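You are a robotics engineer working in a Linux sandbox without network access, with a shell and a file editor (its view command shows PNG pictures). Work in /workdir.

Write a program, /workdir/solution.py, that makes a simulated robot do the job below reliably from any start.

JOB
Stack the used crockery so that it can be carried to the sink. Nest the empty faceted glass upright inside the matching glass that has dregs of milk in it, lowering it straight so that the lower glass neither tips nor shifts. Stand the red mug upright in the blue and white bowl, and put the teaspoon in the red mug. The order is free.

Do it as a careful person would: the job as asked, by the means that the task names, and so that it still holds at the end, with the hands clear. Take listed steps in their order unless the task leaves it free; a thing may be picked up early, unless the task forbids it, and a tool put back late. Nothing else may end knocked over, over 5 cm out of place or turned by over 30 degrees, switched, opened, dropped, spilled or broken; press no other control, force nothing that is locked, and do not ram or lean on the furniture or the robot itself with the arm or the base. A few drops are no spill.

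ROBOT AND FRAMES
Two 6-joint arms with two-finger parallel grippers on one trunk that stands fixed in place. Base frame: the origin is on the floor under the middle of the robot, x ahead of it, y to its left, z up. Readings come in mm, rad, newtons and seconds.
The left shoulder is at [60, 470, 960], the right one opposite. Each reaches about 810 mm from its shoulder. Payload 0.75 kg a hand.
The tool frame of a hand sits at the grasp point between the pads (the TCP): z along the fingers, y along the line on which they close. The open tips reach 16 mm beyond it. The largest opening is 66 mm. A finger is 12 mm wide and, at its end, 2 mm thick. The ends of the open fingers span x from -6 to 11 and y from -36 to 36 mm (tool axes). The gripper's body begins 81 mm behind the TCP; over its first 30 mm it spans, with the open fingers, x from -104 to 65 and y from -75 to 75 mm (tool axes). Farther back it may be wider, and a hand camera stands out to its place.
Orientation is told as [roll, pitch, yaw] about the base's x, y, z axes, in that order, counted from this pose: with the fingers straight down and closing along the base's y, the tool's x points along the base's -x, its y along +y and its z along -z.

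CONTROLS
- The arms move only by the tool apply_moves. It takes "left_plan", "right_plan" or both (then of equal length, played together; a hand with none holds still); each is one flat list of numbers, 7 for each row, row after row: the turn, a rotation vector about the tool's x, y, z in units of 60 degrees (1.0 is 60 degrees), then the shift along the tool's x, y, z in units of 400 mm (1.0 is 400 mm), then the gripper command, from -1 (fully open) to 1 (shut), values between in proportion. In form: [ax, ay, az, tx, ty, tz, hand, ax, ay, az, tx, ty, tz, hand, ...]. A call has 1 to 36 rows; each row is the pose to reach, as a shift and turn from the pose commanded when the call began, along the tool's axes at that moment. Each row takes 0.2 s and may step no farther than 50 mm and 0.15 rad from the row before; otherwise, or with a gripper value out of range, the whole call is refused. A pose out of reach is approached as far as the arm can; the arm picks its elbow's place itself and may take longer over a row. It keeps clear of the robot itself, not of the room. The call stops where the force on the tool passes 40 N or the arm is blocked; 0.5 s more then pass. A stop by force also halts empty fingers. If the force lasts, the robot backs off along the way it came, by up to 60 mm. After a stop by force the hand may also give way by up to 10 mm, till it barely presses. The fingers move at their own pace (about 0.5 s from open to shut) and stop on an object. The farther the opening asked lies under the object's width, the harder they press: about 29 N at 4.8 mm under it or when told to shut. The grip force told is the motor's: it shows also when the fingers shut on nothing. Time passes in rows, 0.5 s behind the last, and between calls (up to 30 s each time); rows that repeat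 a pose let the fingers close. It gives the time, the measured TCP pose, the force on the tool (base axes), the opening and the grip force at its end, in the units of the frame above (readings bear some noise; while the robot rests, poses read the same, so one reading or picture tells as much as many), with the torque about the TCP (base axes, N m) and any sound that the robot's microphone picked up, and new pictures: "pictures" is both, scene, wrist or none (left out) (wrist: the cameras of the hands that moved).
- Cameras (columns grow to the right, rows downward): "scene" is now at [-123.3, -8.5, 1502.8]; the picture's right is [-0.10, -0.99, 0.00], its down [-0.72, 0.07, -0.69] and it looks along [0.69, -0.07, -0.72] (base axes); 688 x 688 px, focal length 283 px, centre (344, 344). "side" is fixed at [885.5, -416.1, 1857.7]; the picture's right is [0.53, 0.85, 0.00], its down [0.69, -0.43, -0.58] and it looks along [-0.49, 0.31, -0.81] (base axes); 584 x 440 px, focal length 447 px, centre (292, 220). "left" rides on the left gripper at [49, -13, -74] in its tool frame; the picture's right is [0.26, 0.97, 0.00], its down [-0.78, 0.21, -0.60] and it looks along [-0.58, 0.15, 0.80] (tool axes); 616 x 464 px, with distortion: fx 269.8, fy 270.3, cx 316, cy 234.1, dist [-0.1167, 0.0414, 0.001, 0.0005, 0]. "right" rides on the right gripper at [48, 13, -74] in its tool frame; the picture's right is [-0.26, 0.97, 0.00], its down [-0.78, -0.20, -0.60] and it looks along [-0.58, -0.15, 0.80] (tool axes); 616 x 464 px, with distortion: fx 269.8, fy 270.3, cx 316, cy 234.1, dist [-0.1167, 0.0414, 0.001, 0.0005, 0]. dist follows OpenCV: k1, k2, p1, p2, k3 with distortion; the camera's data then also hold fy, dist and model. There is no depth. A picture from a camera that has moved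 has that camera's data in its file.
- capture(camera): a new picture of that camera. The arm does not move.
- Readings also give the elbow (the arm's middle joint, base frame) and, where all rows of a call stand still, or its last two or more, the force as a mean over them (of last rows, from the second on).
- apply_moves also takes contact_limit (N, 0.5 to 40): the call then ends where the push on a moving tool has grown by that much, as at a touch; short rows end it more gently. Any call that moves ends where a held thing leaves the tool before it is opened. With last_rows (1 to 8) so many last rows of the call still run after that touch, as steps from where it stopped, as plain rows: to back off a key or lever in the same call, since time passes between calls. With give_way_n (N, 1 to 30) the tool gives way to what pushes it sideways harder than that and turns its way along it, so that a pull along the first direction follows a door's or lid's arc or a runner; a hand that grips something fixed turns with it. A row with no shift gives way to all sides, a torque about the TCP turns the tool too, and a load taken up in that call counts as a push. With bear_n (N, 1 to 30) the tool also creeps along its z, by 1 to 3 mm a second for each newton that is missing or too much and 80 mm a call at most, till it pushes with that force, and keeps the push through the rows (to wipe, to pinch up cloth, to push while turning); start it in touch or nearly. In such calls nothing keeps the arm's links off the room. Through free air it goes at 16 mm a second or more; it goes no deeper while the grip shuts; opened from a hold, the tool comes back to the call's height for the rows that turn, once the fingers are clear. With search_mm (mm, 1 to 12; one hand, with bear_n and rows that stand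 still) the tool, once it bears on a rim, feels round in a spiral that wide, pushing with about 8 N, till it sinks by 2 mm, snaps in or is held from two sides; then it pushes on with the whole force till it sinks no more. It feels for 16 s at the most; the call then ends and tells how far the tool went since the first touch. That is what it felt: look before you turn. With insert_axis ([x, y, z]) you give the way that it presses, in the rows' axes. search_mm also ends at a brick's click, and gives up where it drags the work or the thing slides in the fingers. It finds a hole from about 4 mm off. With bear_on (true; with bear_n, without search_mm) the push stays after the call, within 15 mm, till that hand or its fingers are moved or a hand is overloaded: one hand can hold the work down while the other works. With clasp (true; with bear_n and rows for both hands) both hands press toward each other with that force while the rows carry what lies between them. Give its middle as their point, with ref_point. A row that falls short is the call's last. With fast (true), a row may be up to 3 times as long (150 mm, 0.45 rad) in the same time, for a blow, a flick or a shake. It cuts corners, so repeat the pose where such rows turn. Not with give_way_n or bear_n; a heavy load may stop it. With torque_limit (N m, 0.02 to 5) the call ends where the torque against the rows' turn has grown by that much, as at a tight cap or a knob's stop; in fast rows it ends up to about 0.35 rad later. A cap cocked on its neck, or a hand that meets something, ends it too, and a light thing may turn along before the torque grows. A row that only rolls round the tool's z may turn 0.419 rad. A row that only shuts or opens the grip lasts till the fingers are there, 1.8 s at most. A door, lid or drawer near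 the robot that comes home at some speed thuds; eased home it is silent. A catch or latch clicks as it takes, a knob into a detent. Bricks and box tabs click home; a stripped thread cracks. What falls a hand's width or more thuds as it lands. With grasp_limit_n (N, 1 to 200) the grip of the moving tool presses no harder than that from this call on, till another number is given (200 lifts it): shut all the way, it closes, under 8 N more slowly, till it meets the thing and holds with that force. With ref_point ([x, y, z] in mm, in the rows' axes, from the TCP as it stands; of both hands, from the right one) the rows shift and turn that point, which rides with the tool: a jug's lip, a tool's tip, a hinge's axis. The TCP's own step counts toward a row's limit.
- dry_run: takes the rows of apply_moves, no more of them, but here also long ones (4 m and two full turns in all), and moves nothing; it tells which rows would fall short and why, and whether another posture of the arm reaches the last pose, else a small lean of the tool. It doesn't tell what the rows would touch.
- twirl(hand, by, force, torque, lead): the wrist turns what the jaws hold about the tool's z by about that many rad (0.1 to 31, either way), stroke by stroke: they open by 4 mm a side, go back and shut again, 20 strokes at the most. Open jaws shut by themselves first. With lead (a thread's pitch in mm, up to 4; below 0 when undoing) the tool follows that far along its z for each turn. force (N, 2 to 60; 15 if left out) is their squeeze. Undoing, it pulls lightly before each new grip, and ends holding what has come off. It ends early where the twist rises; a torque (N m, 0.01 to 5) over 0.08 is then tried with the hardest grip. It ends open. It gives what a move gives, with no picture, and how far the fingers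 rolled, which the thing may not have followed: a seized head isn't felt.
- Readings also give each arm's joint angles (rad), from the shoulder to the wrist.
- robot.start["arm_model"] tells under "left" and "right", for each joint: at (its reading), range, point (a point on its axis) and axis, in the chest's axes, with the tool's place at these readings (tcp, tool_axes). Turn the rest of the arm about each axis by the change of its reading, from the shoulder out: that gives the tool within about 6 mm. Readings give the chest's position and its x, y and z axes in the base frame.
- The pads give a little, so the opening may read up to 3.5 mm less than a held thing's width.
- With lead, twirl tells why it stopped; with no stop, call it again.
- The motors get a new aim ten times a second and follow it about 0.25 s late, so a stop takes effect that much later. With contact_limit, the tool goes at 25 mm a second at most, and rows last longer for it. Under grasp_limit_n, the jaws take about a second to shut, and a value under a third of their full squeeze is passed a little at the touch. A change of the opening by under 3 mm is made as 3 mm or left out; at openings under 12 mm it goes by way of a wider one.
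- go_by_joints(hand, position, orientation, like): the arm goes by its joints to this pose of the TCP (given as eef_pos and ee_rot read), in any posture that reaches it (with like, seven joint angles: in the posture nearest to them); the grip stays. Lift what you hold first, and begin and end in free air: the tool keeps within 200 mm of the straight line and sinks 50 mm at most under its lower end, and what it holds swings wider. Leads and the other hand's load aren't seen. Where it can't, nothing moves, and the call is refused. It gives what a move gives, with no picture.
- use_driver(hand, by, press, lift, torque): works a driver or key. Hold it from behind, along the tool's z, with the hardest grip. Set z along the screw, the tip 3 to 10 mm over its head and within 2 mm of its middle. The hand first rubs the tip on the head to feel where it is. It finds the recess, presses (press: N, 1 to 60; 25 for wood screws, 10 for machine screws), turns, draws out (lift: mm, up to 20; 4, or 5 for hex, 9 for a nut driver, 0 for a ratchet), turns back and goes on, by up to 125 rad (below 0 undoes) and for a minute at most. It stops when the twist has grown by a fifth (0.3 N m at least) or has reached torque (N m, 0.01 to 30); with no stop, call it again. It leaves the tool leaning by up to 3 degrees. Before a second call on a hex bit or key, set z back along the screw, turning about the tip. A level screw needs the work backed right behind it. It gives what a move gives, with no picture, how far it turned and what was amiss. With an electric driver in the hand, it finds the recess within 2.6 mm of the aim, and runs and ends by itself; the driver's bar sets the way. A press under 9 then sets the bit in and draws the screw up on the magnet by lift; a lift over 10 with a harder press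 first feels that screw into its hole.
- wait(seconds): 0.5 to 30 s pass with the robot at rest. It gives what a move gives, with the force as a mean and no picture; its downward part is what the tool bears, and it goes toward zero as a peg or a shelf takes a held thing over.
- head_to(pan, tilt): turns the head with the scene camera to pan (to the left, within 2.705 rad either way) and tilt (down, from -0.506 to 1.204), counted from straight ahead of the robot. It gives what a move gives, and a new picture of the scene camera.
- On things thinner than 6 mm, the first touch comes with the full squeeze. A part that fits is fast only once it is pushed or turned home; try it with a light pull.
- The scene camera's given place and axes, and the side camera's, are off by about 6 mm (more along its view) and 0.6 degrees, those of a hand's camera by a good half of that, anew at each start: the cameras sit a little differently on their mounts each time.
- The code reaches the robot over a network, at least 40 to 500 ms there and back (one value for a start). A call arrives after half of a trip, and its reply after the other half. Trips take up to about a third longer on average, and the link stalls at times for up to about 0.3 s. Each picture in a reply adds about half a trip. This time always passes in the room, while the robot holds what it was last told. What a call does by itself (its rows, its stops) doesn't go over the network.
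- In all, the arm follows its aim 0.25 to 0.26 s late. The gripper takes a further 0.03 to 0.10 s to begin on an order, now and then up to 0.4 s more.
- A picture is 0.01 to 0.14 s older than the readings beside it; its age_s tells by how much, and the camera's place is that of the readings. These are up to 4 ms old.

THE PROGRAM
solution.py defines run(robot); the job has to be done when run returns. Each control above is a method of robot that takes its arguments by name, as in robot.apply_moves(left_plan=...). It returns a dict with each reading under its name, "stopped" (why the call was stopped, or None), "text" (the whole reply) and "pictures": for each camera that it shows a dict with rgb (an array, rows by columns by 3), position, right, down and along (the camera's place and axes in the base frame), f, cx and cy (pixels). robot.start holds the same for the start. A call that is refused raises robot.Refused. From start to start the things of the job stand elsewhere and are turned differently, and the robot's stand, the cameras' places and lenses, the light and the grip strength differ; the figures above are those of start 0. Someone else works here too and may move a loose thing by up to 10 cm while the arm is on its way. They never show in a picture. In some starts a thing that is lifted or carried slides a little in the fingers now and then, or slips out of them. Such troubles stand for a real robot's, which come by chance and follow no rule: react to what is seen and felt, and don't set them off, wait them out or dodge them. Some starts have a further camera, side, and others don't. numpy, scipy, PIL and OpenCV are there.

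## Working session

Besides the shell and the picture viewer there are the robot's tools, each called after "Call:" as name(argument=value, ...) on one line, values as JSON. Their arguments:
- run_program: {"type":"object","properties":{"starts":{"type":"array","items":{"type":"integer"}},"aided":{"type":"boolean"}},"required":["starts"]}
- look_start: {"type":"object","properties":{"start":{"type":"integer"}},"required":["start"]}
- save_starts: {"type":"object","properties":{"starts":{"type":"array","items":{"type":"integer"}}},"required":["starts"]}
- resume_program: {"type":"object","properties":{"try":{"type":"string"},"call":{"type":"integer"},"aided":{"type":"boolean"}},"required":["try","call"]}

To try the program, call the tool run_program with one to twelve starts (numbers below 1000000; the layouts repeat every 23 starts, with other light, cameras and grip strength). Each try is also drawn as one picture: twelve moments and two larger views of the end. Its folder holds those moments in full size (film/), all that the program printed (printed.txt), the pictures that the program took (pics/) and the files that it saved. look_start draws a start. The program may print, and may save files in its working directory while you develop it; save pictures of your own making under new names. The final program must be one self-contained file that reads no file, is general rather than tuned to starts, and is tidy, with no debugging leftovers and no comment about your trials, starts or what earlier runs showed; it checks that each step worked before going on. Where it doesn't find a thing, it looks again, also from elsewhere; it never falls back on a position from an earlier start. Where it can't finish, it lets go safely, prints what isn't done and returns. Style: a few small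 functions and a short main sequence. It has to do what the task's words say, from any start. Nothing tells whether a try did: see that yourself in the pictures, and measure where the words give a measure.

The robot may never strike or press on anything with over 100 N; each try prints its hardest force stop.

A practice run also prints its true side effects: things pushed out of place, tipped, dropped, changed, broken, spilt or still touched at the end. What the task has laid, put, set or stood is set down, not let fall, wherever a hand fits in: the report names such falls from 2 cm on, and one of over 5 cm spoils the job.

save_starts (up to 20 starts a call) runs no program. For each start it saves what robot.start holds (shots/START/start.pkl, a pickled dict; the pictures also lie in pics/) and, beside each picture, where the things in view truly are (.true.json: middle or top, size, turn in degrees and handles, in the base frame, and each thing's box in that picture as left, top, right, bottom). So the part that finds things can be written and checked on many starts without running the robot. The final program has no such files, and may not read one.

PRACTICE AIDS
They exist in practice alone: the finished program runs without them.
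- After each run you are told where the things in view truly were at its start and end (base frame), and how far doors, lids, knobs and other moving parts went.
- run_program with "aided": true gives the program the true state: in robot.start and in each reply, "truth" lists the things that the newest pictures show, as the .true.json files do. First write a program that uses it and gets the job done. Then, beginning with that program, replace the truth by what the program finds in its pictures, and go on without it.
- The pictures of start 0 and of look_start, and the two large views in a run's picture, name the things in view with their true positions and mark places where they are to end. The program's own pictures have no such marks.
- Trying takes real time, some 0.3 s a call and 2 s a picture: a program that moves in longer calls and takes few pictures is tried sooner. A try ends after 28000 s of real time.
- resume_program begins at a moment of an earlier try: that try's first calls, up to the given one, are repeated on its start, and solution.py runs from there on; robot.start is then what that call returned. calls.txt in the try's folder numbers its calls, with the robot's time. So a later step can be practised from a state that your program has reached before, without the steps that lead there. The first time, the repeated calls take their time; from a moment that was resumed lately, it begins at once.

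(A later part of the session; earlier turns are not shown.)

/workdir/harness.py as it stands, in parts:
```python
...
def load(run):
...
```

```bash
cd /workdir && cat src/f_plan.py src/g_job.py; cat dev_solution.py harness.py lv.py
```

```text
# ---------------------------------------------------------------- planning

HAND_BALLS = np.array([(3.5, side * y, z, radius) for side in (1, -1) for y, z, radius in
                       ((20, -10, 10), (25, -30, 17), (29, -50, 24), (55, -85, 28))]
                      + [(0, 0, -85, 28), (49, 0, -80, 22), (-50, 0, -110, 35), (-85, 0, -112, 33),
                         (0, 0, -150, 45), (0, 0, -200, 45)])
TOO_TIGHT = 10.0  # A cost that no plan accepts, but that a load already in the hand may have to pay.


def offsets(points, things):
    """How far each point lies beside and above each thing, taken as an upright cylinder."""
    outlines = [carry(thing.pose, thing.outline()) for thing in things]
    circles = [cv2.minEnclosingCircle(outline[:, :2].astype(np.float32)) for outline in outlines]
    return (np.array([norm(points[:, :2] - middle, axis=1) - radius for middle, radius in circles]),
            np.array([points[:, 2] - outline[:, 2].max() for outline in outlines]))


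def clearance(points, radii, things):
    """The least gap between these balls and the things."""
    return (norm(np.maximum(offsets(points, things), 0), axis=0) - radii).min()


def headroom(points, radii, things, margin):
    """How far these balls have to rise to pass over the counter and all things within a margin."""
    aside, above = offsets(points, things)
    return (radii - np.where(aside < radii + margin, above, points[:, 2] - COUNTER)).max()


def hover_height(thing, goal, others):
    """From how far over a goal a thing has to come down straight."""
    return 14 + headroom(carry(goal, thing.outline()), 0, others, 10)


def pose_cost(hand, T, others, rise=0):
    """How awkward it is for the hand to come down by this rise to a pose; infinite if it cannot."""
    room = min(hand.room(T), hand.room(raised(T, max(rise, 28))),
               hand.room(hand.within_reach(raised(T, 110))) + 0.1)
    if room < -0.12:
        return np.inf
    balls, radii = carry(T, HAND_BALLS[:, :3]), HAND_BALLS[:, 3]
    gap = min(clearance(balls, radii, others), (balls[:, 2] - radii).min() - COUNTER + 5)
    if gap < 0:
        return np.inf
    return np.interp(room, (-0.12, 0.1, 0.3), (5, 0.8, 0)) + max(20 - gap, 0) / 10 + TOO_TIGHT * (room < 0.03 or gap < 4)


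def best_goal(hand, thing, hold, goals, others):
    """The cheapest of these poses to bring a thing to that is held so, as (cost, goal)."""
    rise = hover_height(thing, goals[0], others)
    costs = [pose_cost(hand, goal @ inv(hold), others, rise) for goal in goals]
    travels = [abs(hand.survey.joints(goal @ inv(hold)) - hand.joints).max() for goal in goals]
    best = np.argmin(np.add(costs, 0.2 * np.array(travels)))
    return costs[best], goals[best]


def best_grasp(hands, thing, goals, others):
    """The hand and grasp that take a thing to one of these goals most easily, or None."""
    options = [(cost + pose_cost(hand, thing.pose @ grasp, others), hand, grasp)
               for hand in hands for cost, grasp in thing.grasps(hand.side)]
    best, choice = TOO_TIGHT, None
    for cost, hand, grasp in sorted(options, key=lambda option: option[0]):
        if cost >= best:
            break
        cost += best_goal(hand, thing, inv(grasp), goals, others)[0]
        if cost < best:
            best, choice = cost, (hand, grasp)
    return choice


# ---------------------------------------------------------------- the job

class Kitchen:
    """The hands, and what is known of the counter and the things on it."""

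    def __init__(self, robot, things):
        self.robot, self.things = robot, things
        self.edge = find_edge(View(robot.head_to(pan=0.0, tilt=0.8)["pictures"]["scene"]))
        self.hands = [Hand(robot, side, self.edge) for side in ("left", "right")]

    def others(self, thing):
        return [other for other in self.things if other is not thing and other.pose is not None]

    def hand_near(self, point, liked=None):
        """The hand to look at a point with; the other one gets out of its way."""
        nearest = min(self.hands, key=lambda hand: norm(point - shoulder(hand.side)))
        hand = liked if liked and norm(point - shoulder(liked.side)) < 700 else nearest
        self.make_way_for(hand)
        return hand

    def make_way_for(self, hand):
        for other in self.hands:
            if other is not hand:
                other.park()

    def overview(self):
        """The head camera's view, with the empty hands out of its way."""
        self.make_way_for(next((hand for hand in self.hands if hand.load), None))
        return View(self.robot.capture(camera="scene")["pictures"]["scene"])

    def spot(self, view, thing):
        """Poses along the counter at which this view may show a thing, the likeliest first."""
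        for other in self.others(thing) if isinstance(thing, Spoon) else ():
            view.hide(carry(other.pose, other.outline() * 1.2))
        middle = np.array([self.edge + thing.strip / 2, 0, COUNTER + thing.height])
        return thing.candidates(view, middle, (thing.strip / 2, 600))[:3]

    def get_bearings(self):
        """Spot all things roughly, and have each hand learn its true geometry."""
        view = self.overview()
        for thing in self.things:
            thing.pose = next(iter(self.spot(view, thing)), None)
        return all(hand.calibrate() for hand in self.hands)

    def guesses(self, thing):
        """Points round which to look for a thing: its last place, then ever less likely ones."""
        if thing.pose is not None:
            yield thing.pose[:3, 3]
        yield from (T[:3, 3] for T in self.spot(self.overview(), thing))
        for ahead, y in itertools.product(range(70, thing.strip - 80, 140), range(-500, 501, 200)):
            yield np.array([self.edge + ahead, y, COUNTER + thing.height])

    def free_places(self, thing):
        """Poses in which a thing could stand on the counter, well clear of the others."""
        places = [pose((self.edge + ahead, y, COUNTER + thing.height)) @ turn_z(yaw * DEG) for ahead, y, yaw
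                  in itertools.product((60, 100, 140, 180), range(-400, 401, 50), range(0, 360, 30))]
        outlines = [carry(T, thing.outline()) for T in places]
        return [T for T, outline in zip(places, outlines)
                if outline[:, 0].min() > self.edge + 25 and clearance(outline, 0, self.others(thing)) > 45]


def refind(view, thing, doubt=STANDING):
    """Whether the view shows a thing close to where it was, and if so, take its exact pose."""
    if (found := thing.measure(view, thing.pose, doubt)) is not None:
        thing.pose = found
    return found is not None


def locate(kitchen, thing, liked):
    """Find a thing with an empty hand's camera and measure it from close by; gives that hand and its view."""
    for guess in kitchen.guesses(thing):
        hand = kitchen.hand_near(guess, liked)
        hand.swing(hand.lookout(guess, 200))
        wide = hand.look()
        for near in thing.candidates(wide, guess, 130)[:3]:
            near = thing.measure(wide, near)
            if near is None or near[0, 3] > kitchen.edge + thing.strip or not thing.looks_right(wide, near):
                continue
            hand.swing(hand.lookout(near[:3, 3], 130, 1.2 if hand.side == "right" else -1.2))
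            close = hand.look()
            if (found := thing.measure(close, near)) is not None:
                thing.pose = thing.turned([wide, close], found)
                return hand, close
    raise Trouble(f"the {thing.name} is nowhere to be seen")


def plan(kitchen, thing, target):
    """The hand and grasp for a thing, and the stopovers to choose from if it needs one."""
    others = kitchen.others(thing)
    if choice := best_grasp(kitchen.hands, thing, thing.seats(target), others):
        return *choice, None
    base = min((shoulder(hand.side) for hand in kitchen.hands), key=lambda at: norm(at - target.pose[:3, 3]))
    places = sorted(kitchen.free_places(thing), key=lambda T: max(norm(carry(T, thing.wrist) - base), 380)
                    + 0.2 * norm((T - thing.pose)[:3, 3]))
    for first in range(0, len(places), 36):
        if choice := best_grasp(kitchen.hands, thing, places[first:first + 36], others):
            return *choice, places[first:first + 36]
    raise Trouble(f"no hand can take the {thing.name} where it stands")


def pick_up(hand, thing, grasp):
    """Come down on a thing while watching it, take it, and see that it comes along."""
    for move, height in ((hand.swing, 95), (hand.slide, 50)):
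        move(hand.within_reach(raised(thing.pose @ grasp, height)))
        if not refind(hand.look(), thing, CLOSE_BY):
            raise Trouble(f"the {thing.name} is no longer where it was")
    hand.grip(AJAR)
    hand.settle(raised(thing.pose @ grasp, 28))
    if (short := hand.lower(raised(thing.pose @ grasp, -thing.sink)) - thing.sink) > 8:
        raise Trouble(f"the fingers do not get round the {thing.name}")
    hand.grip(0)
    hand.load, hand.hold = thing, inv(raised(grasp, short))
    hand.slide(raised(hand.tool, 15), 3)
    hand.look()


def carry_to(kitchen, hand, goal):
    """Carry the load to over a goal, low over the counter till something stands near its way."""
    balls = np.r_[HAND_BALLS, [(*point, 0) for point in carry(hand.hold, hand.load.outline())]]
    path, floor, others = [hand.tool], hand.lowest(hand.tool), kitchen.others(hand.load)
    for T in hand.route(goal @ inv(hand.hold)):
        margin = min(12 + 0.3 * norm(((T - path[0]) @ hand.hold)[:2, 3]), 50)
        needed = 22 + hand.lowest(T) + headroom(carry(T, balls[:, :3]), balls[:, 3], others, margin)
        while floor < needed - 2:
            floor = min(floor + 25, needed)
            path.append(hand.at_height(path[-1], floor))
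        path.append(hand.at_height(T, floor))
    hand.follow(path[1:])


def hover(kitchen, hand, goals):
    """Bring the load over the easiest of these goals, anew if it slides in the fingers on the way;
    gives that goal and the view from there."""
    for _ in range(3):
        hold = hand.hold
        cost, goal = best_goal(hand, hand.load, hold, goals, kitchen.others(hand.load))
        if cost == np.inf:
            break
        carry_to(kitchen, hand, goal)
        view = hand.look()
        if norm(turn_of(hand.hold @ inv(hold))) < 3 * DEG:
            return goal, view
    raise Trouble(f"the {hand.side} hand cannot bring the {hand.load.name} where it is to go")


def set_down(kitchen, hand, goal, leeway):
    """Lower the load straight till it is borne, let go if that is at about the goal, and withdraw."""
    thing, target = hand.load, goal @ inv(hand.hold)
    hand.settle(hand.within_reach(raised(target, hover_height(thing, goal, kitchen.others(thing)))))
    if not leeway[0] < hand.lower(raised(target, -thing.depth)) - thing.depth < leeway[1]:
        raise Trouble(f"the {thing.name} does not come to rest where it should")
    thing.pose = goal
    withdraw(hand)


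def withdraw(hand):
    hand.let_go()
    hand.slide(raised(hand.tool, 25), 5)
    hand.slide(hand.lifted(hand.tool, CLEAR_OF_ALL))
    hand.grip(WIDE_OPEN)


def put(kitchen, thing, target):
    """Put a thing into its target, or at least nearer to it; tells whether it is in."""
    recover(kitchen)
    saw_target, view = locate(kitchen, target, None)
    if thing.is_in(view, target):
        return True
    saw_thing, _ = locate(kitchen, thing, saw_target)
    hand, grasp, stopovers = plan(kitchen, thing, target)
    if hand is not saw_target and not stopovers:
        _, view = locate(kitchen, target, hand)
    if hand is not saw_thing:
        locate(kitchen, thing, hand)
    kitchen.make_way_for(hand)
    pick_up(hand, thing, grasp)
    if stopovers:
        set_down(kitchen, hand, hover(kitchen, hand, stopovers)[0], thing.leeway)
        return False
    refind(view, target)  # The hand has since learnt better from where it took that view.
    seat, view = hover(kitchen, hand, thing.seats(target))
    if target.has_moved(view):
        raise Trouble(f"the {target.name} is no longer where it was")
    set_down(kitchen, hand, seat, thing.leeway)
    hand.swing(hand.lookout(target.pose[:3, 3], 160))
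    refind(view := hand.look(), target)
    return thing.is_in(view, target)


def recover(kitchen):
    """After trouble, put back what is still held and bring the hands clear."""
    for hand in kitchen.hands:
        if thing := hand.load:
            carry_to(kitchen, hand, thing.pose)
            set_down(kitchen, hand, thing.pose, (-20, 35))
        if hand.opening < WIDE_OPEN or hand.lowest(hand.tool) < CLEAR_OF_ALL - 10:
            withdraw(hand)
    return True


def persist(tries, step, *arguments):
    """Repeat a step till it tells that it worked; tells whether it did."""
    for _ in range(tries):
        try:
            if step(*arguments):
                return True
        except Trouble as trouble:
            print(f"Trouble: {trouble}.")
    return False


def run(robot):
    glass = Vessel("empty glass", (GLASS_RIM, GLASS_LEDGE, GLASS_FLOOR), (90, 117))
    milk_glass = Vessel("glass with milk", (GLASS_RIM, GLASS_LEDGE), (90,), milk=True)
    mug = Vessel("red mug", (MUG_RIM, MUG_FLOOR), (95, 109), tint=RED, handle=True)
    bowl = Vessel("bowl", (BOWL_RIM,), (68,), tint=BLUE)
    spoon = Spoon()
    kitchen = Kitchen(robot, [bowl, mug, milk_glass, glass, spoon])
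    persist(2, kitchen.get_bearings)
    for thing, target in ((glass, milk_glass), (mug, bowl), (spoon, mug)):
        if not persist(7, put, kitchen, thing, target):
            print(f"Not done: the {thing.name} is not in the {target.name}.")
    persist(3, recover, kitchen)
    kitchen.make_way_for(None)
import sys; sys.path.insert(0,'/workdir')
import harness, core
run = harness.wrap(core.run)
import pickle,sys,numpy as np,traceback,time,cv2
np.set_printoptions(suppress=True,precision=1,linewidth=220)
import core
DEG=core.DEG
class Wrap:
    def __init__(s,robot):
        s._r=robot;s.log=[];s.start=robot.start;s.Refused=robot.Refused;s.last=robot.start;s.n=0;s.tr={};s.pic=None;s.t=0;s.note(robot.start)
    def note(s,r):
        s.t=r.get('time',s.t)
        for n in set(t['name'] for t in r.get('truth',[])): s.tr[n]=sorted([t for t in r['truth'] if t['name']==n and 'centre' in t],key=lambda t:-t['centre'][1])
        s.now=[t for t in r.get('truth',[]) if t['name'] in NAMES.values()]
    def __getattr__(s,n):
        f=getattr(s._r,n)
        def g(**k):
            r=f(**k);s.n+=1;s.last=r;s.note(r)
            s.log.append((s.n,n,{a:np.float32(b) if 'plan' in a else b for a,b in k.items()},{a:b for a,b in r.items() if a not in('pictures','text')}))
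            if r.get('pictures'): s.pic=list(r['pictures'].values())[0]
            if r.get('stopped'): print('   STOP',s.n,r['stopped'][:200])
            for l in r['text'].split('\n'):
                if 'sound' in l or 'heard' in l: print('   SOUND',s.n,l)
            return r
        return g
NAMES={'empty glass':'faceted glass','glass with milk':'faceted glass','red mug':'mug','bowl':'cereal bowl','teaspoon':'teaspoon'}
def centre(t):
    c=np.array(t['centre'],float)
    if t['name']=='mug': c[:2]-=19*np.array([np.cos(t['yaw']*DEG),np.sin(t['yaw']*DEG)])
    c[2]+=t['size'][2]/2*(-1 if t['name']=='teaspoon' else 1);return c
def desc(T): return 'None' if T is None else f'{T[:3,3]} yaw {core.heading(T[:,0])/DEG:.0f} tilt {np.arccos(min(1,T[2,2]))/DEG:.1f}'
def moved_stat(th,v):
    ring,level=(core.MILK,core.MILK_LEVEL) if th.milk else (th.ring,th.pose[2,3])
    c=np.clip(ring.contrast(v,core.poses_at(core.level_grid(th.pose[:2,3],6,level,1))[:,:,None],core.spokes(90)),-.3,1)
    s=np.nansum(.2-c,-1);i=np.unravel_index(s.argmin(),s.shape)
    return f'sum {s.min():.1f} seen {np.isfinite(c[i]).sum()} at {np.array(i)-6}'
def wrap(fn):
    def run(robot):
        w=Wrap(robot);views=[];calls=[];t0=time.time()
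        def tru(thing,T):
            ts=[t for t in w.now if t['name']==NAMES[thing.name]]
            if not ts or T is None: return ''
            t=min(ts,key=lambda t:core.norm(centre(t)-T[:3,3]));return f'| err {T[:3,3]-centre(t)} true yaw {t["yaw"]} tilt {t["tilt"]}'
        def patch(o,n,after=None,before=None):
            f=getattr(o,n)
            def g(*a,**k):
                if before: before(*a,**k)
                r=f(*a,**k)
                if after: after(r,*a,**k)
                return r
            setattr(o,n,g)
        def hv(v,pic,tool,mount,gap):
            v.k=len(views);views.append(dict(pic={**pic,'rgb':cv2.imencode('.jpg',pic['rgb'],[cv2.IMWRITE_JPEG_QUALITY,97,cv2.IMWRITE_JPEG_SAMPLING_FACTOR,cv2.IMWRITE_JPEG_SAMPLING_FACTOR_444])[1]},tool=tool,mount=mount,gap=gap,truth=w.now,call=w.n))
        patch(core,'hand_view',hv)
        last={}
        patch(core,'fit_rim',lambda r,*a:last.update(a=r[1]))
        patch(core,'sharpness',lambda r,*a:last.update(a=r[r.sum(1).argmax()].min()))
        for cls in(core.Vessel,core.Spoon):
            def after(r,th,v,near,*a):
                calls.append(('measure',th.name,v.k,near,r))
                print(f' v{v.k} c{w.n} {th.name}: a={last.get("a",0):.2f}',desc(r),'' if r is None else f'd {(r-near)[:3,3]}',tru(th,r if r is not None else near))
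            patch(cls,'measure',after)
            def after(r,th,v,tool,hold):
                T=None if r is None else tool@r
                calls.append(('held',th.name,v.k,tool@hold,T))
                print(f' v{v.k} c{w.n} HELD {th.name}: a={last.get("a",0):.2f}',desc(T),'' if r is None else f'hold {r[:3,3]} chg {core.difference(r,hold)*(1,1,1,57,57,57)}',tru(th,T if r is not None else tool@hold))
            patch(cls,'measure_held',after)
            patch(cls,'turned',lambda r,th,*a:print('  located',th.name,desc(r),tru(th,r)))
            patch(cls,'is_in',lambda r,th,*a:print(f'  IS_IN v{a[0].k}',th.name,r,round(float(last.get('a',0)),2),desc(th.pose),r and [(t['name'][:5],*map(int,t['centre']),t['tilt']) for t in w.now]))
        steps=[]
        low={}
        def sent(r,h,aims):
            if 'T' in low:
                d=core.difference(h.tool,low['T']);steps.append(f'{(h.aim-low["T"])[2,3]:.0f}:{d[2]:.1f}/{h.reply[h.side+"_contact_force"][2]:.0f}');low['d']=d
        patch(core.Hand,'send',sent)
        def lowered(r,h,T): print(f'   lower c{w.n} left {r:.1f} gap {h.gap} off',low['d'][:2],' '.join(steps[:1]+['..']+steps[1:][-6:]));low.clear()
        patch(core.Hand,'lower',lowered,before=lambda h,T:(steps.clear(),low.update(T=T)))
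        patch(core.Hand,'settle',lambda r,h,T:core.norm(core.difference(h.tool,T)*(1,1,.5,80,80,40))>2 and print(f'   settle c{w.n} off',core.difference(h.tool,T)*(1,1,1,57,57,57)))
        patch(core.Hand,'calibrate',lambda r,h:print('calib',h.side,len(h.survey.views),h.survey.errors[:6]/DEG,(h.survey.mount-h.told_mount)[:3,3]))
        patch(core.Hand,'let_go',before=lambda h:print('  let go',h.gap,h.load and desc(h.tool@h.hold)))
        patch(core,'carry_to',lambda r,k,h,g:print(f'  carried c{w.n} t{w.t:.0f} lowest',round(h.lowest(h.tool)-920),'off',(h.tool@h.hold-g)[:2,3],h.joints))
        patch(core,'plan',lambda r,k,th,t:print(f'PLAN t{w.t:.0f}',th.name,r[0].side,'tilt',round(np.arcsin(r[1][2,0])/DEG),r[0].survey.joints(th.pose@r[1]),'relay' if r[2] else '',r[0].survey.errors[:6]/DEG,r[0].survey.errors[6:9],len(r[0].survey.matches)))
        patch(core.Vessel,'has_moved',lambda r,th,v:(calls.append(('moved',th.name,v.k,th.pose,None)),print(f'  MOVED? v{v.k}',th.name,r,moved_stat(th,v))))
        patch(core.Kitchen,'spot',lambda r,k,v,th:print('overview',th.name,[T[:2,3].round() for T in r]))
        try: fn(w)
        finally:
            print('END t',w.t,'calls',w.n,'real',round(time.time()-t0))
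            pickle.dump(dict(views=views,calls=calls,moves=w.log),open('log.pkl','wb'))
    return run
def load(run):
    import glob
    D=pickle.load(open(glob.glob(f'/workdir/runs/{run}*/log.pkl')[0],'rb'))
    class L:
        calls=D['calls'];moves=D.get('moves');raw=D['views']
        def __len__(s): return len(D['views'])
        def __getitem__(s,k):
            d=D['views'][k];pic={**d['pic'],'rgb':cv2.imdecode(d['pic']['rgb'],1)}
            v=core.hand_view(pic,d['tool'],d['mount'],d['gap']);v.rgb=pic['rgb'];v.tool=d['tool'];v.truth=d['truth'];v.gap=d['gap'];v.k=k;return v
    return L()
def sheet(ims,path='/workdir/v/a.png',n=3,size=None):
    ims=[np.ascontiguousarray(np.clip(i,0,255).astype(np.uint8)) for i in ims]
    size=size or ims[0].shape[1::-1]
    ims=[cv2.resize(i,size,interpolation=cv2.INTER_AREA if i.shape[1]>size[0] else cv2.INTER_CUBIC) for i in ims]
    while len(ims)%n: ims.append(ims[0]*0)
    cv2.imwrite(path,np.vstack([np.hstack(ims[i:i+n]) for i in range(0,len(ims),n)])[:,:,::-1])
def label(im,t):
    im=np.ascontiguousarray(np.clip(im,0,255).astype(np.uint8));cv2.putText(im,str(t),(8,24),0,.8,(255,255,0),2);return im
def ortho(v,P): return np.nan_to_num(np.exp(v.sample(P,np.eye(3)))-10)
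import sys
from harness import *
from core import *
V=load(sys.argv[1]);idx=[int(a) for a in sys.argv[2:]] or range(len(V))
R={'empty glass':40.2,'glass with milk':40.2,'red mug':37.3,'bowl':73}
ims=[]
for k in idx:
    v=V[k];im=np.clip(v.rgb*1.3,0,255).astype(np.uint8)
    for n,name,j,near,r in V.calls:
        if j==k:
            P=spokes(30)*R[name] if name in R else spoon_edges()[0].reshape(-1,3)[::2]
            for u in v.pixels(carry(near if r is None else r,P)): cv2.circle(im,tuple(np.clip(u,-99,999).astype(int)),2,(255,0,255) if r is None else (0,255,0),-1)
    ims.append(label(im,k))
n=len(idx)
sheet(ims,n=3 if n<10 else 4 if n<17 else 6,size=(616,464) if n<10 else (462,348) if n<17 else (308,232))
```

```bash
cd /workdir && cp -r src src_bak7 && head -c 7000 runs/013_start1/printed.txt
```

```text
overview bowl [array([327., 395.]), array([431., -23.]), array([ 491., -215.])]
overview red mug [array([433., 217.]), array([519., -97.]), array([ 439., -120.])]
overview glass with milk [array([ 465., -311.]), array([392., -53.]), array([451., -64.])]
overview empty glass [array([392., -53.]), array([459., 586.]), array([444., 221.])]
overview teaspoon [array([283., 194.]), array([423., 165.]), array([239., 477.])]
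calib left 3 [ 1.   0.1 -0.4 -2.1  0.8 -1.1] [-6.   1.2  8. ]
calib right 3 [-0.8  0.1  0.7  1.2 -1.4  0.5] [ 3.8  1.5 -3. ]
 v6 c18 glass with milk: a=0.68 [ 466.5 -300.8 1010. ] yaw 0 tilt 0.0 d [-0.2  0.7 -0. ] | err [ 2.5 -0.8 -0. ] true yaw -175.0 tilt 0
 v7 c20 glass with milk: a=0.62 [ 464.5 -300.4 1010. ] yaw 0 tilt 0.0 d [-2.   0.4 -0. ] | err [ 0.5 -0.4 -0. ] true yaw -175.0 tilt 0
  located glass with milk [ 464.5 -300.4 1010. ] yaw 0 tilt 0.0 | err [ 0.5 -0.4 -0. ] true yaw -175.0 tilt 0
  IS_IN v7 empty glass False 0.3 [ 392.   -52.7 1010. ] yaw 0 tilt 0.0 False
 v8 c22 empty glass: a=0.55 [ 388.1  -43.2 1010. ] yaw -0 tilt 0.0 d [0.1 0.  0. ] | err [ 3.1 -1.2  0. ] true yaw 0.0 tilt 0
 v9 c24 empty glass: a=0.71 [ 387.1  -43.9 1010. ] yaw -0 tilt 0.0 d [-1.  -0.7 -0. ] | err [ 2.1 -1.9  0. ] true yaw 0.0 tilt 0
  located empty glass [ 387.1  -43.9 1010. ] yaw -0 tilt 0.0 | err [ 2.1 -1.9  0. ] true yaw 0.0 tilt 0
PLAN t53 empty glass right tilt 10 [0.9 0.5 1.  0.2 1.6 1.6]  [-0.4 -0.3  1.   0.7 -1.4 -0.1] [-1.   0.1 -1.1] 13
 v10 c26 empty glass: a=0.71 [ 387.7  -43.6 1009.9] yaw 0 tilt 0.0 d [ 0.7  0.3 -0.1] | err [ 2.7 -1.6 -0.1] true yaw 0.0 tilt 0
 v11 c28 empty glass: a=0.89 [ 387.3  -43.1 1010.1] yaw 0 tilt 0.0 d [-0.4  0.5  0.2] | err [ 2.3 -1.1  0.1] true yaw 0.0 tilt 0
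   lower c40 left 1.2 gap 28.1 off [0.3 0.2] 43:21.3/8 .. 32:11.2/7 29:9.2/6 26:6.9/6 23:1.6/5 20:1.1/6 22:1.2/-1
 v12 c43 HELD empty glass: a=0.75 [ 384.9  -43.6 1021.8] yaw -0 tilt 0.4 hold [ 6.7 38.5  0.6] chg [ 1.9 -1.9 -0.7 -0.3  0.4 -0.2] | err [ 1.9 -1.6  1.8] true yaw 3.0 tilt 1
 v7 c43 glass with milk: a=0.57 [ 463.9 -300.1 1010. ] yaw 0 tilt 0.0 d [-0.6  0.3  0. ] | err [-0.1 -0.1 -0. ] true yaw -175.0 tilt 0
   STOP 44 stopped in row 17 (right hand): the held thing left the tool; the commanded pose is now the measured one
Trouble: the empty glass is not between the fingers.
  let go 0.0 None
 v13 c50 glass with milk: a=0.67 [ 464.  -301.7 1010. ] yaw -0 tilt 0.0 d [-0.4 -0.6  0. ] | err [ 0.  -1.7 -0. ] true yaw -175.0 tilt 0
 v14 c52 glass with milk: a=0.62 [ 464.2 -300.1 1010. ] yaw -0 tilt 0.0 d [ 0.2  1.6 -0. ] | err [ 0.2 -0.1 -0. ] true yaw -175.0 tilt 0
  located glass with milk [ 464.2 -300.1 1010. ] yaw -0 tilt 0.0 | err [ 0.2 -0.1 -0. ] true yaw -175.0 tilt 0
  IS_IN v14 empty glass False 0.27 [ 425.9 -184.5 1010. ] yaw 0 tilt 0.0 False
 v15 c54 empty glass: a=0.59 [ 464.  -301.3 1010. ] yaw -0 tilt 0.0 d [ 0.1 -0.4 -0. ] | err [ 0.  -1.3 -0. ] true yaw -175.0 tilt 0
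 v15 c54 empty glass: a=0.11 None  | err [ 89.9 -13.    0. ] true yaw -175.0 tilt 0
 v15 c54 empty glass: a=0.09 None  | err [-24.1  63.5   0. ] true yaw -175.0 tilt 0
overview empty glass [array([459., 586.]), array([ 268., -202.]), array([444., 221.])]
 v16 c58 empty glass: a=0.29 None  | err [271.  676.9   8. ] true yaw -51.0 tilt 78
 v16 c58 empty glass: a=0.26 None  | err [ 46.  865.9   8. ] true yaw -51.0 tilt 78
 v16 c58 empty glass: a=0.30 None  | err [191.5 861.4   8. ] true yaw -51.0 tilt 78
 v17 c61 empty glass: a=0.10 None  | err [-63.9 -68.5   8. ] true yaw -51.0 tilt 78
 v17 c61 empty glass: a=0.29 None  | err [-26.4 -14.5   8. ] true yaw -51.0 tilt 78
 v17 c61 empty glass: a=0.25 None  | err [-68.4 -34.    8. ] true yaw -51.0 tilt 78
 v18 c64 empty glass: a=0.23 None  | err [ 73.7 397.4   8. ] true yaw -51.0 tilt 78
 v18 c64 empty glass: a=0.26 None  | err [150.2 413.9   8. ] true yaw -51.0 tilt 78
 v18 c64 empty glass: a=0.22 None  | err [274.7 524.9   8. ] true yaw -51.0 tilt 78
 v19 c67 empty glass: a=0.07 None  | err [-47.  -76.5   0. ] true yaw -175.0 tilt 0
 v19 c67 empty glass: a=0.07 None  | err [ -25.5 -163.     8. ] true yaw -51.0 tilt 78
 v19 c67 empty glass: a=0.08 None  | err [ -45.5 -108.     0. ] true yaw -175.0 tilt 0
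 v20 c69 empty glass: a=0.17 None  | err [-67.5 -45.5   8. ] true yaw -51.0 tilt 78
 v20 c69 empty glass: a=0.12 None  | err [-70.5 -98.    8. ] true yaw -51.0 tilt 78
 v20 c69 empty glass: a=0.05 None  | err [-84.   32.5   8. ] true yaw -51.0 tilt 78
 v21 c71 empty glass: a=0.14 None  | err [-52.5 123.    8. ] true yaw -51.0 tilt 78
 v21 c71 empty glass: a=0.05 None  | err [-70.5 187.5   8. ] true yaw -51.0 tilt 78
 v21 c71 empty glass: a=0.09 None  | err [-42.5  83.5   0. ] true yaw -175.0 tilt 0
 v22 c73 empty glass: a=0.13 None  | err [-94.5 366.5   8. ] true yaw -51.0 tilt 78
 v22 c73 empty glass: a=0.13 None  | err [-57.  363.5   8. ] true yaw -51.0 tilt 78
 v22 c73 empty glass: a=0.12 None  | err [ -4.5 303.5   8. ] true yaw -51.0 tilt 78
 v23 c76 empty glass: a=0.29 None  | err [ 61.5 386.5   8. ] true yaw -51.0 tilt 78
 v23 c76 empty glass: a=0.23 None  | err [-79.5 454.    8. ] true yaw -51.0 tilt 78
 v23 c76 empty glass: a=0.20 None  | err [-46.5 502.    8. ] true yaw -51.0 tilt 78
 v24 c78 empty glass: a=0.27 None  | err [-97.5 802.5   8. ] true yaw -51.0 tilt 78
 v24 c78 empty glass: a=0.17 None  | err [ 60. 756.   8.] true yaw -51.0 tilt 78
 v24 c78 empty glass: a=0.21 None  | err [-31.5 739.5   8. ] true yaw -51.0 tilt 78
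 v25 c81 empty glass: a=0.16 None  | err [-58.5 -75.    0. ] true yaw -175.0 tilt 0
 v25 c81 empty glass: a=0.09 None  | err [  99.  -100.5    0. ] true yaw -175.0 tilt 0
 v25 c81 empty glass: a=0.09 None  | err [-133.5 -309.     0. ] true yaw -175.0 tilt 0
 v26 c83 empty glass: a=0.64 [ 464.  -302.4 1010. ] yaw -0 tilt 0.0 d [ 0.   0.1 -0. ] | err [ 0.  -2.4 -0. ] true yaw -175.0 tilt 0
 v26 c83 empty glass: a=0.17 None  | err [-72. -34.   0.] true yaw -175.0 tilt 0
 v26 c83 empty glass: a=0.10 None  | err [ -1.5 -77.5   0. ] true yaw -175.0 tilt 0
 v27 c85 empty glass: a=0.17 None  | err [110.  60.   8.] true yaw -51.0 tilt 78
 v27 c85 empty glass: a=0.14 None  | err [-4.5 70.   0. ] true yaw -175.0 tilt 0
 v27 c85 empty glass: a=0.13 None  | err [ 41.  178.5   8. ] true yaw -51.0 tilt 78
 v28 c87 empty glass: a=0.09 None  | err [224.  336.5   8. ] true yaw -51.0 tilt 78
 v28 c87 empty glass: a=0.13 None  | err [197. 284.   8.] true yaw -51.0 tilt 78
 v28 c87 empty glass: a=0.08 None  | err [108. 369.   0.] true yaw -175.0 tilt 0
 v29 c90 empty glass: a=0.30 None  | err [209. 385.   8.] true yaw -51.0 tilt 78
 v29 c90 empty glass: a=0.23 None  | err [180.5 506.5   8. ] true yaw -51.0 tilt 78
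 v29 c90 empty glass: a=0.27 None  | err [177.5 625.    8. ] true yaw -51.0 tilt 78
 v30 c92 empty glass: a=0.23 None  | err [234.5 609.    8. ] true yaw -51.0 tilt 78
 v30 c92 empty glass: a=0.25 None  | err [ 50. 822.   8.] true yaw -51.0 tilt 78
 v30 c92 empty glass: a=0.32 None  | err [189.5 844.5   8. ] true yaw -
```

```bash
cd /workdir && ls runs/013_start1 runs/013_start1/film runs/013_start1/pics | head -60; sed -n 38,50p runs/013_start1/calls.txt | cut -c1-250; cat > t47.py <<'E'
import sys
from harness import *
from core import *
V=load(sys.argv[1]+'/../'+sys.argv[1])
for m in V.moves:
    if int(sys.argv[2])<=m[0]<=int(sys.argv[3]):
        r=m[3]
        side='left' if 'left_plan' in m[2] else 'right'
        print(m[0],m[1],r.get('time'),r.get(side+'_eef_pos'),r.get(side+'_finger_gap'),r.get(side+'_gripper_force'),r.get(side+'_contact_force'),r.get('stopped'))
        if len(sys.argv)>4 and side+'_plan' in m[2]:
            P=m[2][side+'_plan'].reshape(-1,7);print((P*[60,60,60,400,400,400,1]))
E
python3 t47.py 013_start1 40 46 1
```

```text
runs/013_start1:
calls.txt
film
film.png
log.pkl
pics
printed.txt
solution.py

runs/013_start1/film:
00_0s.png
01_35s.png
02_73s.png
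03_131s.png
04_193s.png
05_268s.png
06_373s.png
07_498s.png
08_628s.png
09_761s.png
10_895s.png
11_1040s.png

runs/013_start1/pics:
000_left.json
000_left.png
000_right.json
000_right.png
000_scene.json
000_scene.png
000_side.json
000_side.png
001_scene.json
001_scene.png
003_scene.json
003_scene.png
006_left.json
006_left.png
008_left.json
008_left.png
011_left.json
011_left.png
013_right.json
013_right.png
016_right.json
016_right.png
018_right.json
018_right.png
022_right.json
022_right.png
025_right.json
025_right.png
028_right.json
028_right.png
030_right.json
030_right.png
033_right.json
033_right.png
035_right.json
035_right.png
38 74.3 s apply_moves
39 75.6 s apply_moves
40 76.4 s apply_moves
41 77.9 s apply_moves
42 80.2 s apply_moves
43 80.3 s capture
44 84.6 s apply_moves
45 86.9 s apply_moves
46 89.2 s apply_moves
47 90.4 s apply_moves
48 92.7 s apply_moves
49 98.0 s apply_moves
50 98.1 s capture
40 apply_moves 81.3 [329.1, -106.6, 1014.2] 4.5 23.1 [3.6, 1.7, 8.8] None
[[ 0. -0. -0. -0.  0.  0.  1.]
 [ 0. -0. -0. -0.  0.  0.  1.]
 [ 0. -0. -0. -0.  0.  0.  1.]]
41 apply_moves 83.5 [329.5, -107.3, 1025.9] 4.5 22.6 [0.1, 0.0, -10.6] None
[[ -1.6   0.3  -0.5   5.8   0.4 -13.5   1. ]
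 [ -1.6   0.3  -0.6   6.9   0.2 -15.8   1. ]
 [ -2.1   0.5  -0.8   9.8  -0.7 -22.4   1. ]
 [ -2.    0.5  -0.9  10.9  -0.9 -24.6   1. ]
 [ -2.    0.5  -0.9  11.9  -1.1 -26.9   1. ]
 [ -2.    0.5  -0.9  13.   -1.2 -29.1   1. ]
 [ -2.    0.5  -1.   14.   -1.4 -31.4   1. ]
 [ -2.    0.5  -1.   14.   -1.4 -31.4   1. ]]
42 capture None None None None None None
43 apply_moves 88.5 [522.2, -270.7, 1122.9] 4.5 23.1 [-11.8, -2.4, -7.6] None
[[   0.1   -0.1    0.2   -0.8    0.2    0.7    1. ]
 [   0.1   -0.     0.     2.8   -0.1   -7.     1. ]
 [   0.1   -0.     0.     2.8   -0.1   -7.     1. ]
 [  -1.8   -0.3    5.5  -19.4    7.4  -12.9    1. ]
 [  -3.9   -0.4   10.5  -38.3   15.4  -21.5    1. ]
 [  -6.    -0.4   15.5  -57.1   23.7  -30.2    1. ]
 [  -8.1   -0.5   20.4  -76.    32.3  -39.     1. ]
 [  -9.    -0.9   25.9  -99.8   46.3  -37.     1. ]
 [ -10.2   -0.4   24.7  -81.8   41.4  -73.7    1. ]
 [  -8.3   -0.9   25.2  -77.4   44.9  -81.6    1. ]
 [  -8.1   -1.    24.8  -66.4   44.8 -104.     1. ]
 [  -7.9   -0.7   24.5  -58.9   44.6 -117.4    1. ]
 [ -10.4   -0.9   29.5  -78.8   55.4 -126.5    1. ]
 [ -12.5   -0.9   34.4  -98.1   65.  -135.4    1. ]
 [ -14.5   -0.9   39.4 -117.5   74.8 -144.4    1. ]
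 [ -16.5   -0.9   44.3 -137.2   84.9 -153.4    1. ]
 [ -18.1   -1.1   49.2 -157.    93.8 -162.2    1. ]
 [ -20.1   -1.    54.1 -177.   104.3 -171.3    1. ]
 [ -20.1   -1.    54.1 -177.   104.3 -171.3    1. ]]
44 capture None None None None None None
45 apply_moves 90.2 [521.9, -270.0, 1115.8] 4.5 23.1 [24.9, 6.6, 9.4] None
[[ -1.    1.5  -0.7   3.   -7.1 -15.9   1. ]
 [ -1.9   1.6   0.1   0.3  -7.   -9.7   1. ]
 [ -1.9   1.6   0.1   0.3  -7.   -9.7   1. ]]
46 apply_moves 91.9 [521.4, -270.2, 1110.1] 4.5 23.2 [23.7, 6.0, 8.1] None
[[ 0.1  0.1 -0.4  0.1 -0.   0.2  1. ]
 [ 0.1  0.1 -0.3 -0.7  0.1  2.   1. ]
 [ 0.1  0.1 -0.3 -1.5  0.2  3.9  1. ]
 [ 0.1  0.1 -0.2 -2.3  0.3  5.8  1. ]
 [ 0.1  0.1 -0.2 -2.3  0.3  5.8  1. ]]
```

```bash
cd /workdir && for s in 0 7 15 1 3 8 12 13; do echo "== $s"; grep -E "Trouble|STOP|SOUND|PLAN|Not done|END|Error" runs/013_start$s/printed.txt | cut -c1-130 | uniq -c| head -30; done
```

```text
== 0
      1 PLAN t73 empty glass right tilt 20 [0.6 0.5 1.1 0.2 1.3 2.4]  [-0.6 -1.2  1.6  1.3 -2.   1.6] [-0.6  0.1  0.8] 17
      1 PLAN t224 red mug left tilt 50 [-0.9  0.6  1.1  0.2  0.6  2.8]  [-0.8  0.1  0.4  1.9  0.2  1.7] [-0.3 -0.1 -0.7] 22
      1 PLAN t331 red mug left tilt 10 [-0.6  0.1  1.6 -0.   1.2 -2.4]  [-0.8 -0.   0.4  2.   0.2  1.7] [-0.3  0.1 -0.1] 41
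      1 PLAN t424 teaspoon left tilt 20 [-0.8  0.7  0.9 -0.2  1.2 -2.6] relay [-0.9  0.   0.2  2.   0.3  1.6] [-0.3  0.2  0.3] 54
      1 PLAN t515 teaspoon left tilt 5 [-0.2  0.2  1.7 -0.1  1.3 -0.7]  [-0.8  0.1  0.1  2.   0.4  1.7] [-0.3  0.2  0.1] 67
      1 END t 611.0 calls 295 real 801
== 7
      1 PLAN t57 empty glass right tilt 10 [0.4 0.5 1.1 0.1 1.5 1.7]  [-1.6  0.9 -1.2  3.7  1.7  1.5] [-1.   0.6 -0.2] 14
      1 Trouble: the empty glass is no longer where it was.
      1 PLAN t93 empty glass right tilt 0 [ 0.6  0.5  1.  -0.1  1.6  1.3]  [-1.5  0.2 -0.3  3.6  1.4  1.7] [-1.1 -0.2  0.4] 32
      1    STOP 60 stopped in row 6 (right hand): the held thing left the tool; the commanded pose is now the measured one
      1 Trouble: the empty glass is not between the fingers.
      1 PLAN t152 empty glass right tilt 10 [0.5 0.2 1.4 0.1 1.4 1.8]  [-1.5 -0.1  0.1  3.6  1.2  1.8] [-1.2 -0.3  0.4] 50
      1 PLAN t258 red mug left tilt 50 [-0.7  0.6  1.  -0.4  0.6 -2.7]  [-0.4  0.6 -0.6  0.7  2.   0.4] [-1.2  0.4 -0.7] 10
      1    STOP 157 stopped in row 14 (left hand): the held thing left the tool; the commanded pose is now the measured one
      1 Trouble: the red mug is not between the fingers.
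      1 PLAN t345 red mug left tilt 30 [-0.7  0.5  1.1 -0.3  1.1 -2.6]  [-0.4  0.4 -0.3  0.9  1.8  0.1] [-0.9  0.1 -0.8] 30
      1 PLAN t441 teaspoon right tilt 30 [0.8 0.5 1.4 0.3 0.8 2.5] relay [-1.5 -0.1  0.2  3.6  1.2  1.8] [-1.1 -0.3  0.5] 64
      1 PLAN t545 teaspoon left tilt -40 [-0.8  0.7  1.  -0.6  0.9  1. ]  [-0.4 -0.2  0.3  0.9  1.6 -0. ] [-0.8 -0.2  0.4] 60
      1 END t 639.8 calls 324 real 823
== 15
      1 PLAN t54 empty glass right tilt 30 [0.3 0.2 1.6 0.5 1.1 2. ]  [-0.7  0.5 -0.7  1.5  1.4  0.2] [-0.8  0.4  0.1] 14
      1 PLAN t225 red mug left tilt 50 [-0.8  0.6  1.  -0.4  0.7 -2.6]  [ 1.2  0.1 -0.  -2.9 -0.2 -2.4] [-0.7  0.3  0.5] 20
      1 PLAN t333 teaspoon right tilt -40 [ 0.8  0.8  0.9  0.6  1.1 -1.2] relay [-0.7 -0.2  0.3  1.6  0.7  0.1] [-1.2  0.1  0.2] 56
      1 Trouble: the teaspoon is no longer where it was.
      1 PLAN t397 teaspoon left tilt 10 [-0.7  0.7  1.  -0.1  1.4 -2.3] relay [ 1.1  0.  -0.  -2.7 -0.4 -2.5] [-1.1  0.4  0.3] 57
      1 Trouble: the teaspoon is not between the fingers.
      5 Trouble: no hand can take the teaspoon where it stands.
      1 Not done: the teaspoon is not in the red mug.
      1 END t 553.0 calls 258 real 739
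== 1
      1 PLAN t53 empty glass right tilt 10 [0.9 0.5 1.  0.2 1.6 1.6]  [-0.4 -0.3  1.   0.7 -1.4 -0.1] [-1.   0.1 -1.1] 13
      1    STOP 44 stopped in row 17 (right hand): the held thing left the tool; the commanded pose is now the measured one
      1 Trouble: the empty glass is not between the fingers.
      6 Trouble: the empty glass is nowhere to be seen.
      1 Not done: the empty glass is not in the glass with milk.
      1 PLAN t804 red mug left tilt 0 [-0.6  0.2  1.5  0.   1.5 -0.7]  [ 1.2  0.  -0.5 -2.3  0.8 -1.3] [-1.7  0.3  3.8] 122
      1    STOP 333 stopped in row 8 (left hand): the held thing left the tool; the commanded pose is now the measured one
      1 Trouble: the red mug is not between the fingers.
      1 PLAN t861 red mug left tilt 0 [-0.5  0.   1.7  0.   1.4 -0.7]  [ 1.2  0.  -0.4 -2.3  0.8 -1.3] [-1.5  0.2  3.3] 139
      1 PLAN t949 teaspoon left tilt -10 [-0.7  0.   2.  -0.1  1.1  1.7]  [ 1.2  0.  -0.3 -2.3  0.7 -1.3] [-1.4  0.2  3. ] 160
      1 END t 1039.7 calls 447 real 1771
== 3
      1 PLAN t70 empty glass right tilt 20 [0.9 0.4 1.2 0.1 1.2 2.8]  [-0.4 -0.1 -0.2  0.9  0.4 -5. ] [-0.4 -0.1  1.3] 17
      1 PLAN t162 red mug left tilt 30 [-0.7  0.3  1.3 -0.3  1.1 -2.4]  [ 1.2 -1.1  1.5 -2.6 -0.7  0.5] [-1.5  0.3  2.7] 14
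      1 PLAN t258 teaspoon left tilt -10 [-0.6  0.4  1.4 -0.   1.5  2.6]  [ 1.1 -0.1  0.  -2.4 -0.2  0.6] [-0.9  0.2  1.7] 32
      1 END t 352.2 calls 185 real 495
== 8
      1 PLAN t74 empty glass right tilt 0 [ 0.6  0.2  1.5 -0.   1.4  1.9]  [-0.7 -0.1  0.3  1.5  1.3  0.4] [-1.  -0.1  0.2] 14
      1 PLAN t166 red mug left tilt 40 [-0.9  0.4  1.3 -0.4  0.8 -2.5]  [-0.5 -0.2  0.8  0.8 -1.6 -0.2] [-1.   0.7 -1. ] 14
      1 PLAN t261 teaspoon left tilt -25 [-0.9  0.1  2.  -0.3  0.7  0.7]  [-0.3  0.1  0.2  0.6 -1.2 -0.1] [-0.4  0.2 -0.3] 32
      1 END t 356.0 calls 177 real 487
== 12
      1 PLAN t57 empty glass right tilt 20 [0.8 0.2 1.5 0.4 1.3 1.8]  [ 2.   0.8 -1.8 -4.3  2.4 -0.5] [ 0.1 -0.3  3.7] 13
      1 PLAN t142 red mug left tilt 40 [-0.6  0.4  1.4 -0.5  0.9 -2.2]  [ 1.  -0.3  0.5 -2.1  1.2 -0.3] [-1.1 -0.3  1.7] 14
      1 PLAN t229 teaspoon left tilt -20 [-0.7  0.2  1.8 -0.3  0.9  1. ]  [ 0.9 -0.4  0.5 -2.   1.1 -0.3] [-1.3 -0.1  1.7] 33
      1 Trouble: the teaspoon does not come to rest where it should.
      1 PLAN t346 teaspoon left tilt -20 [-0.7  0.2  1.8 -0.3  0.9  1. ]  [ 0.9 -0.3  0.2 -2.   1.2 -0.3] [-1.3 -0.2  1.8] 51
      1 END t 438.3 calls 238 real 584
== 13
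      1 PLAN t49 empty glass right tilt 10 [0.5 0.2 1.5 0.1 1.4 1.8]  [-0.6  0.2  0.2  1.5  0.  -2. ] [-0.3  0.1 -2.1] 14
      1 PLAN t136 red mug left tilt 30 [-0.6  0.3  1.4 -0.2  1.  -2.7]  [ 1.3 -0.   0.6 -3.  -0.9  3. ] [-0.9  0.3 -1.5] 18
      1 PLAN t218 teaspoon left tilt 5 [-0.9  0.7  1.   0.   1.4 -2.8]  [ 1.3 -0.2  0.1 -3.  -0.3  2.7] [-0.7 -0.   1. ] 37
      1 END t 303.3 calls 177 real 427
```

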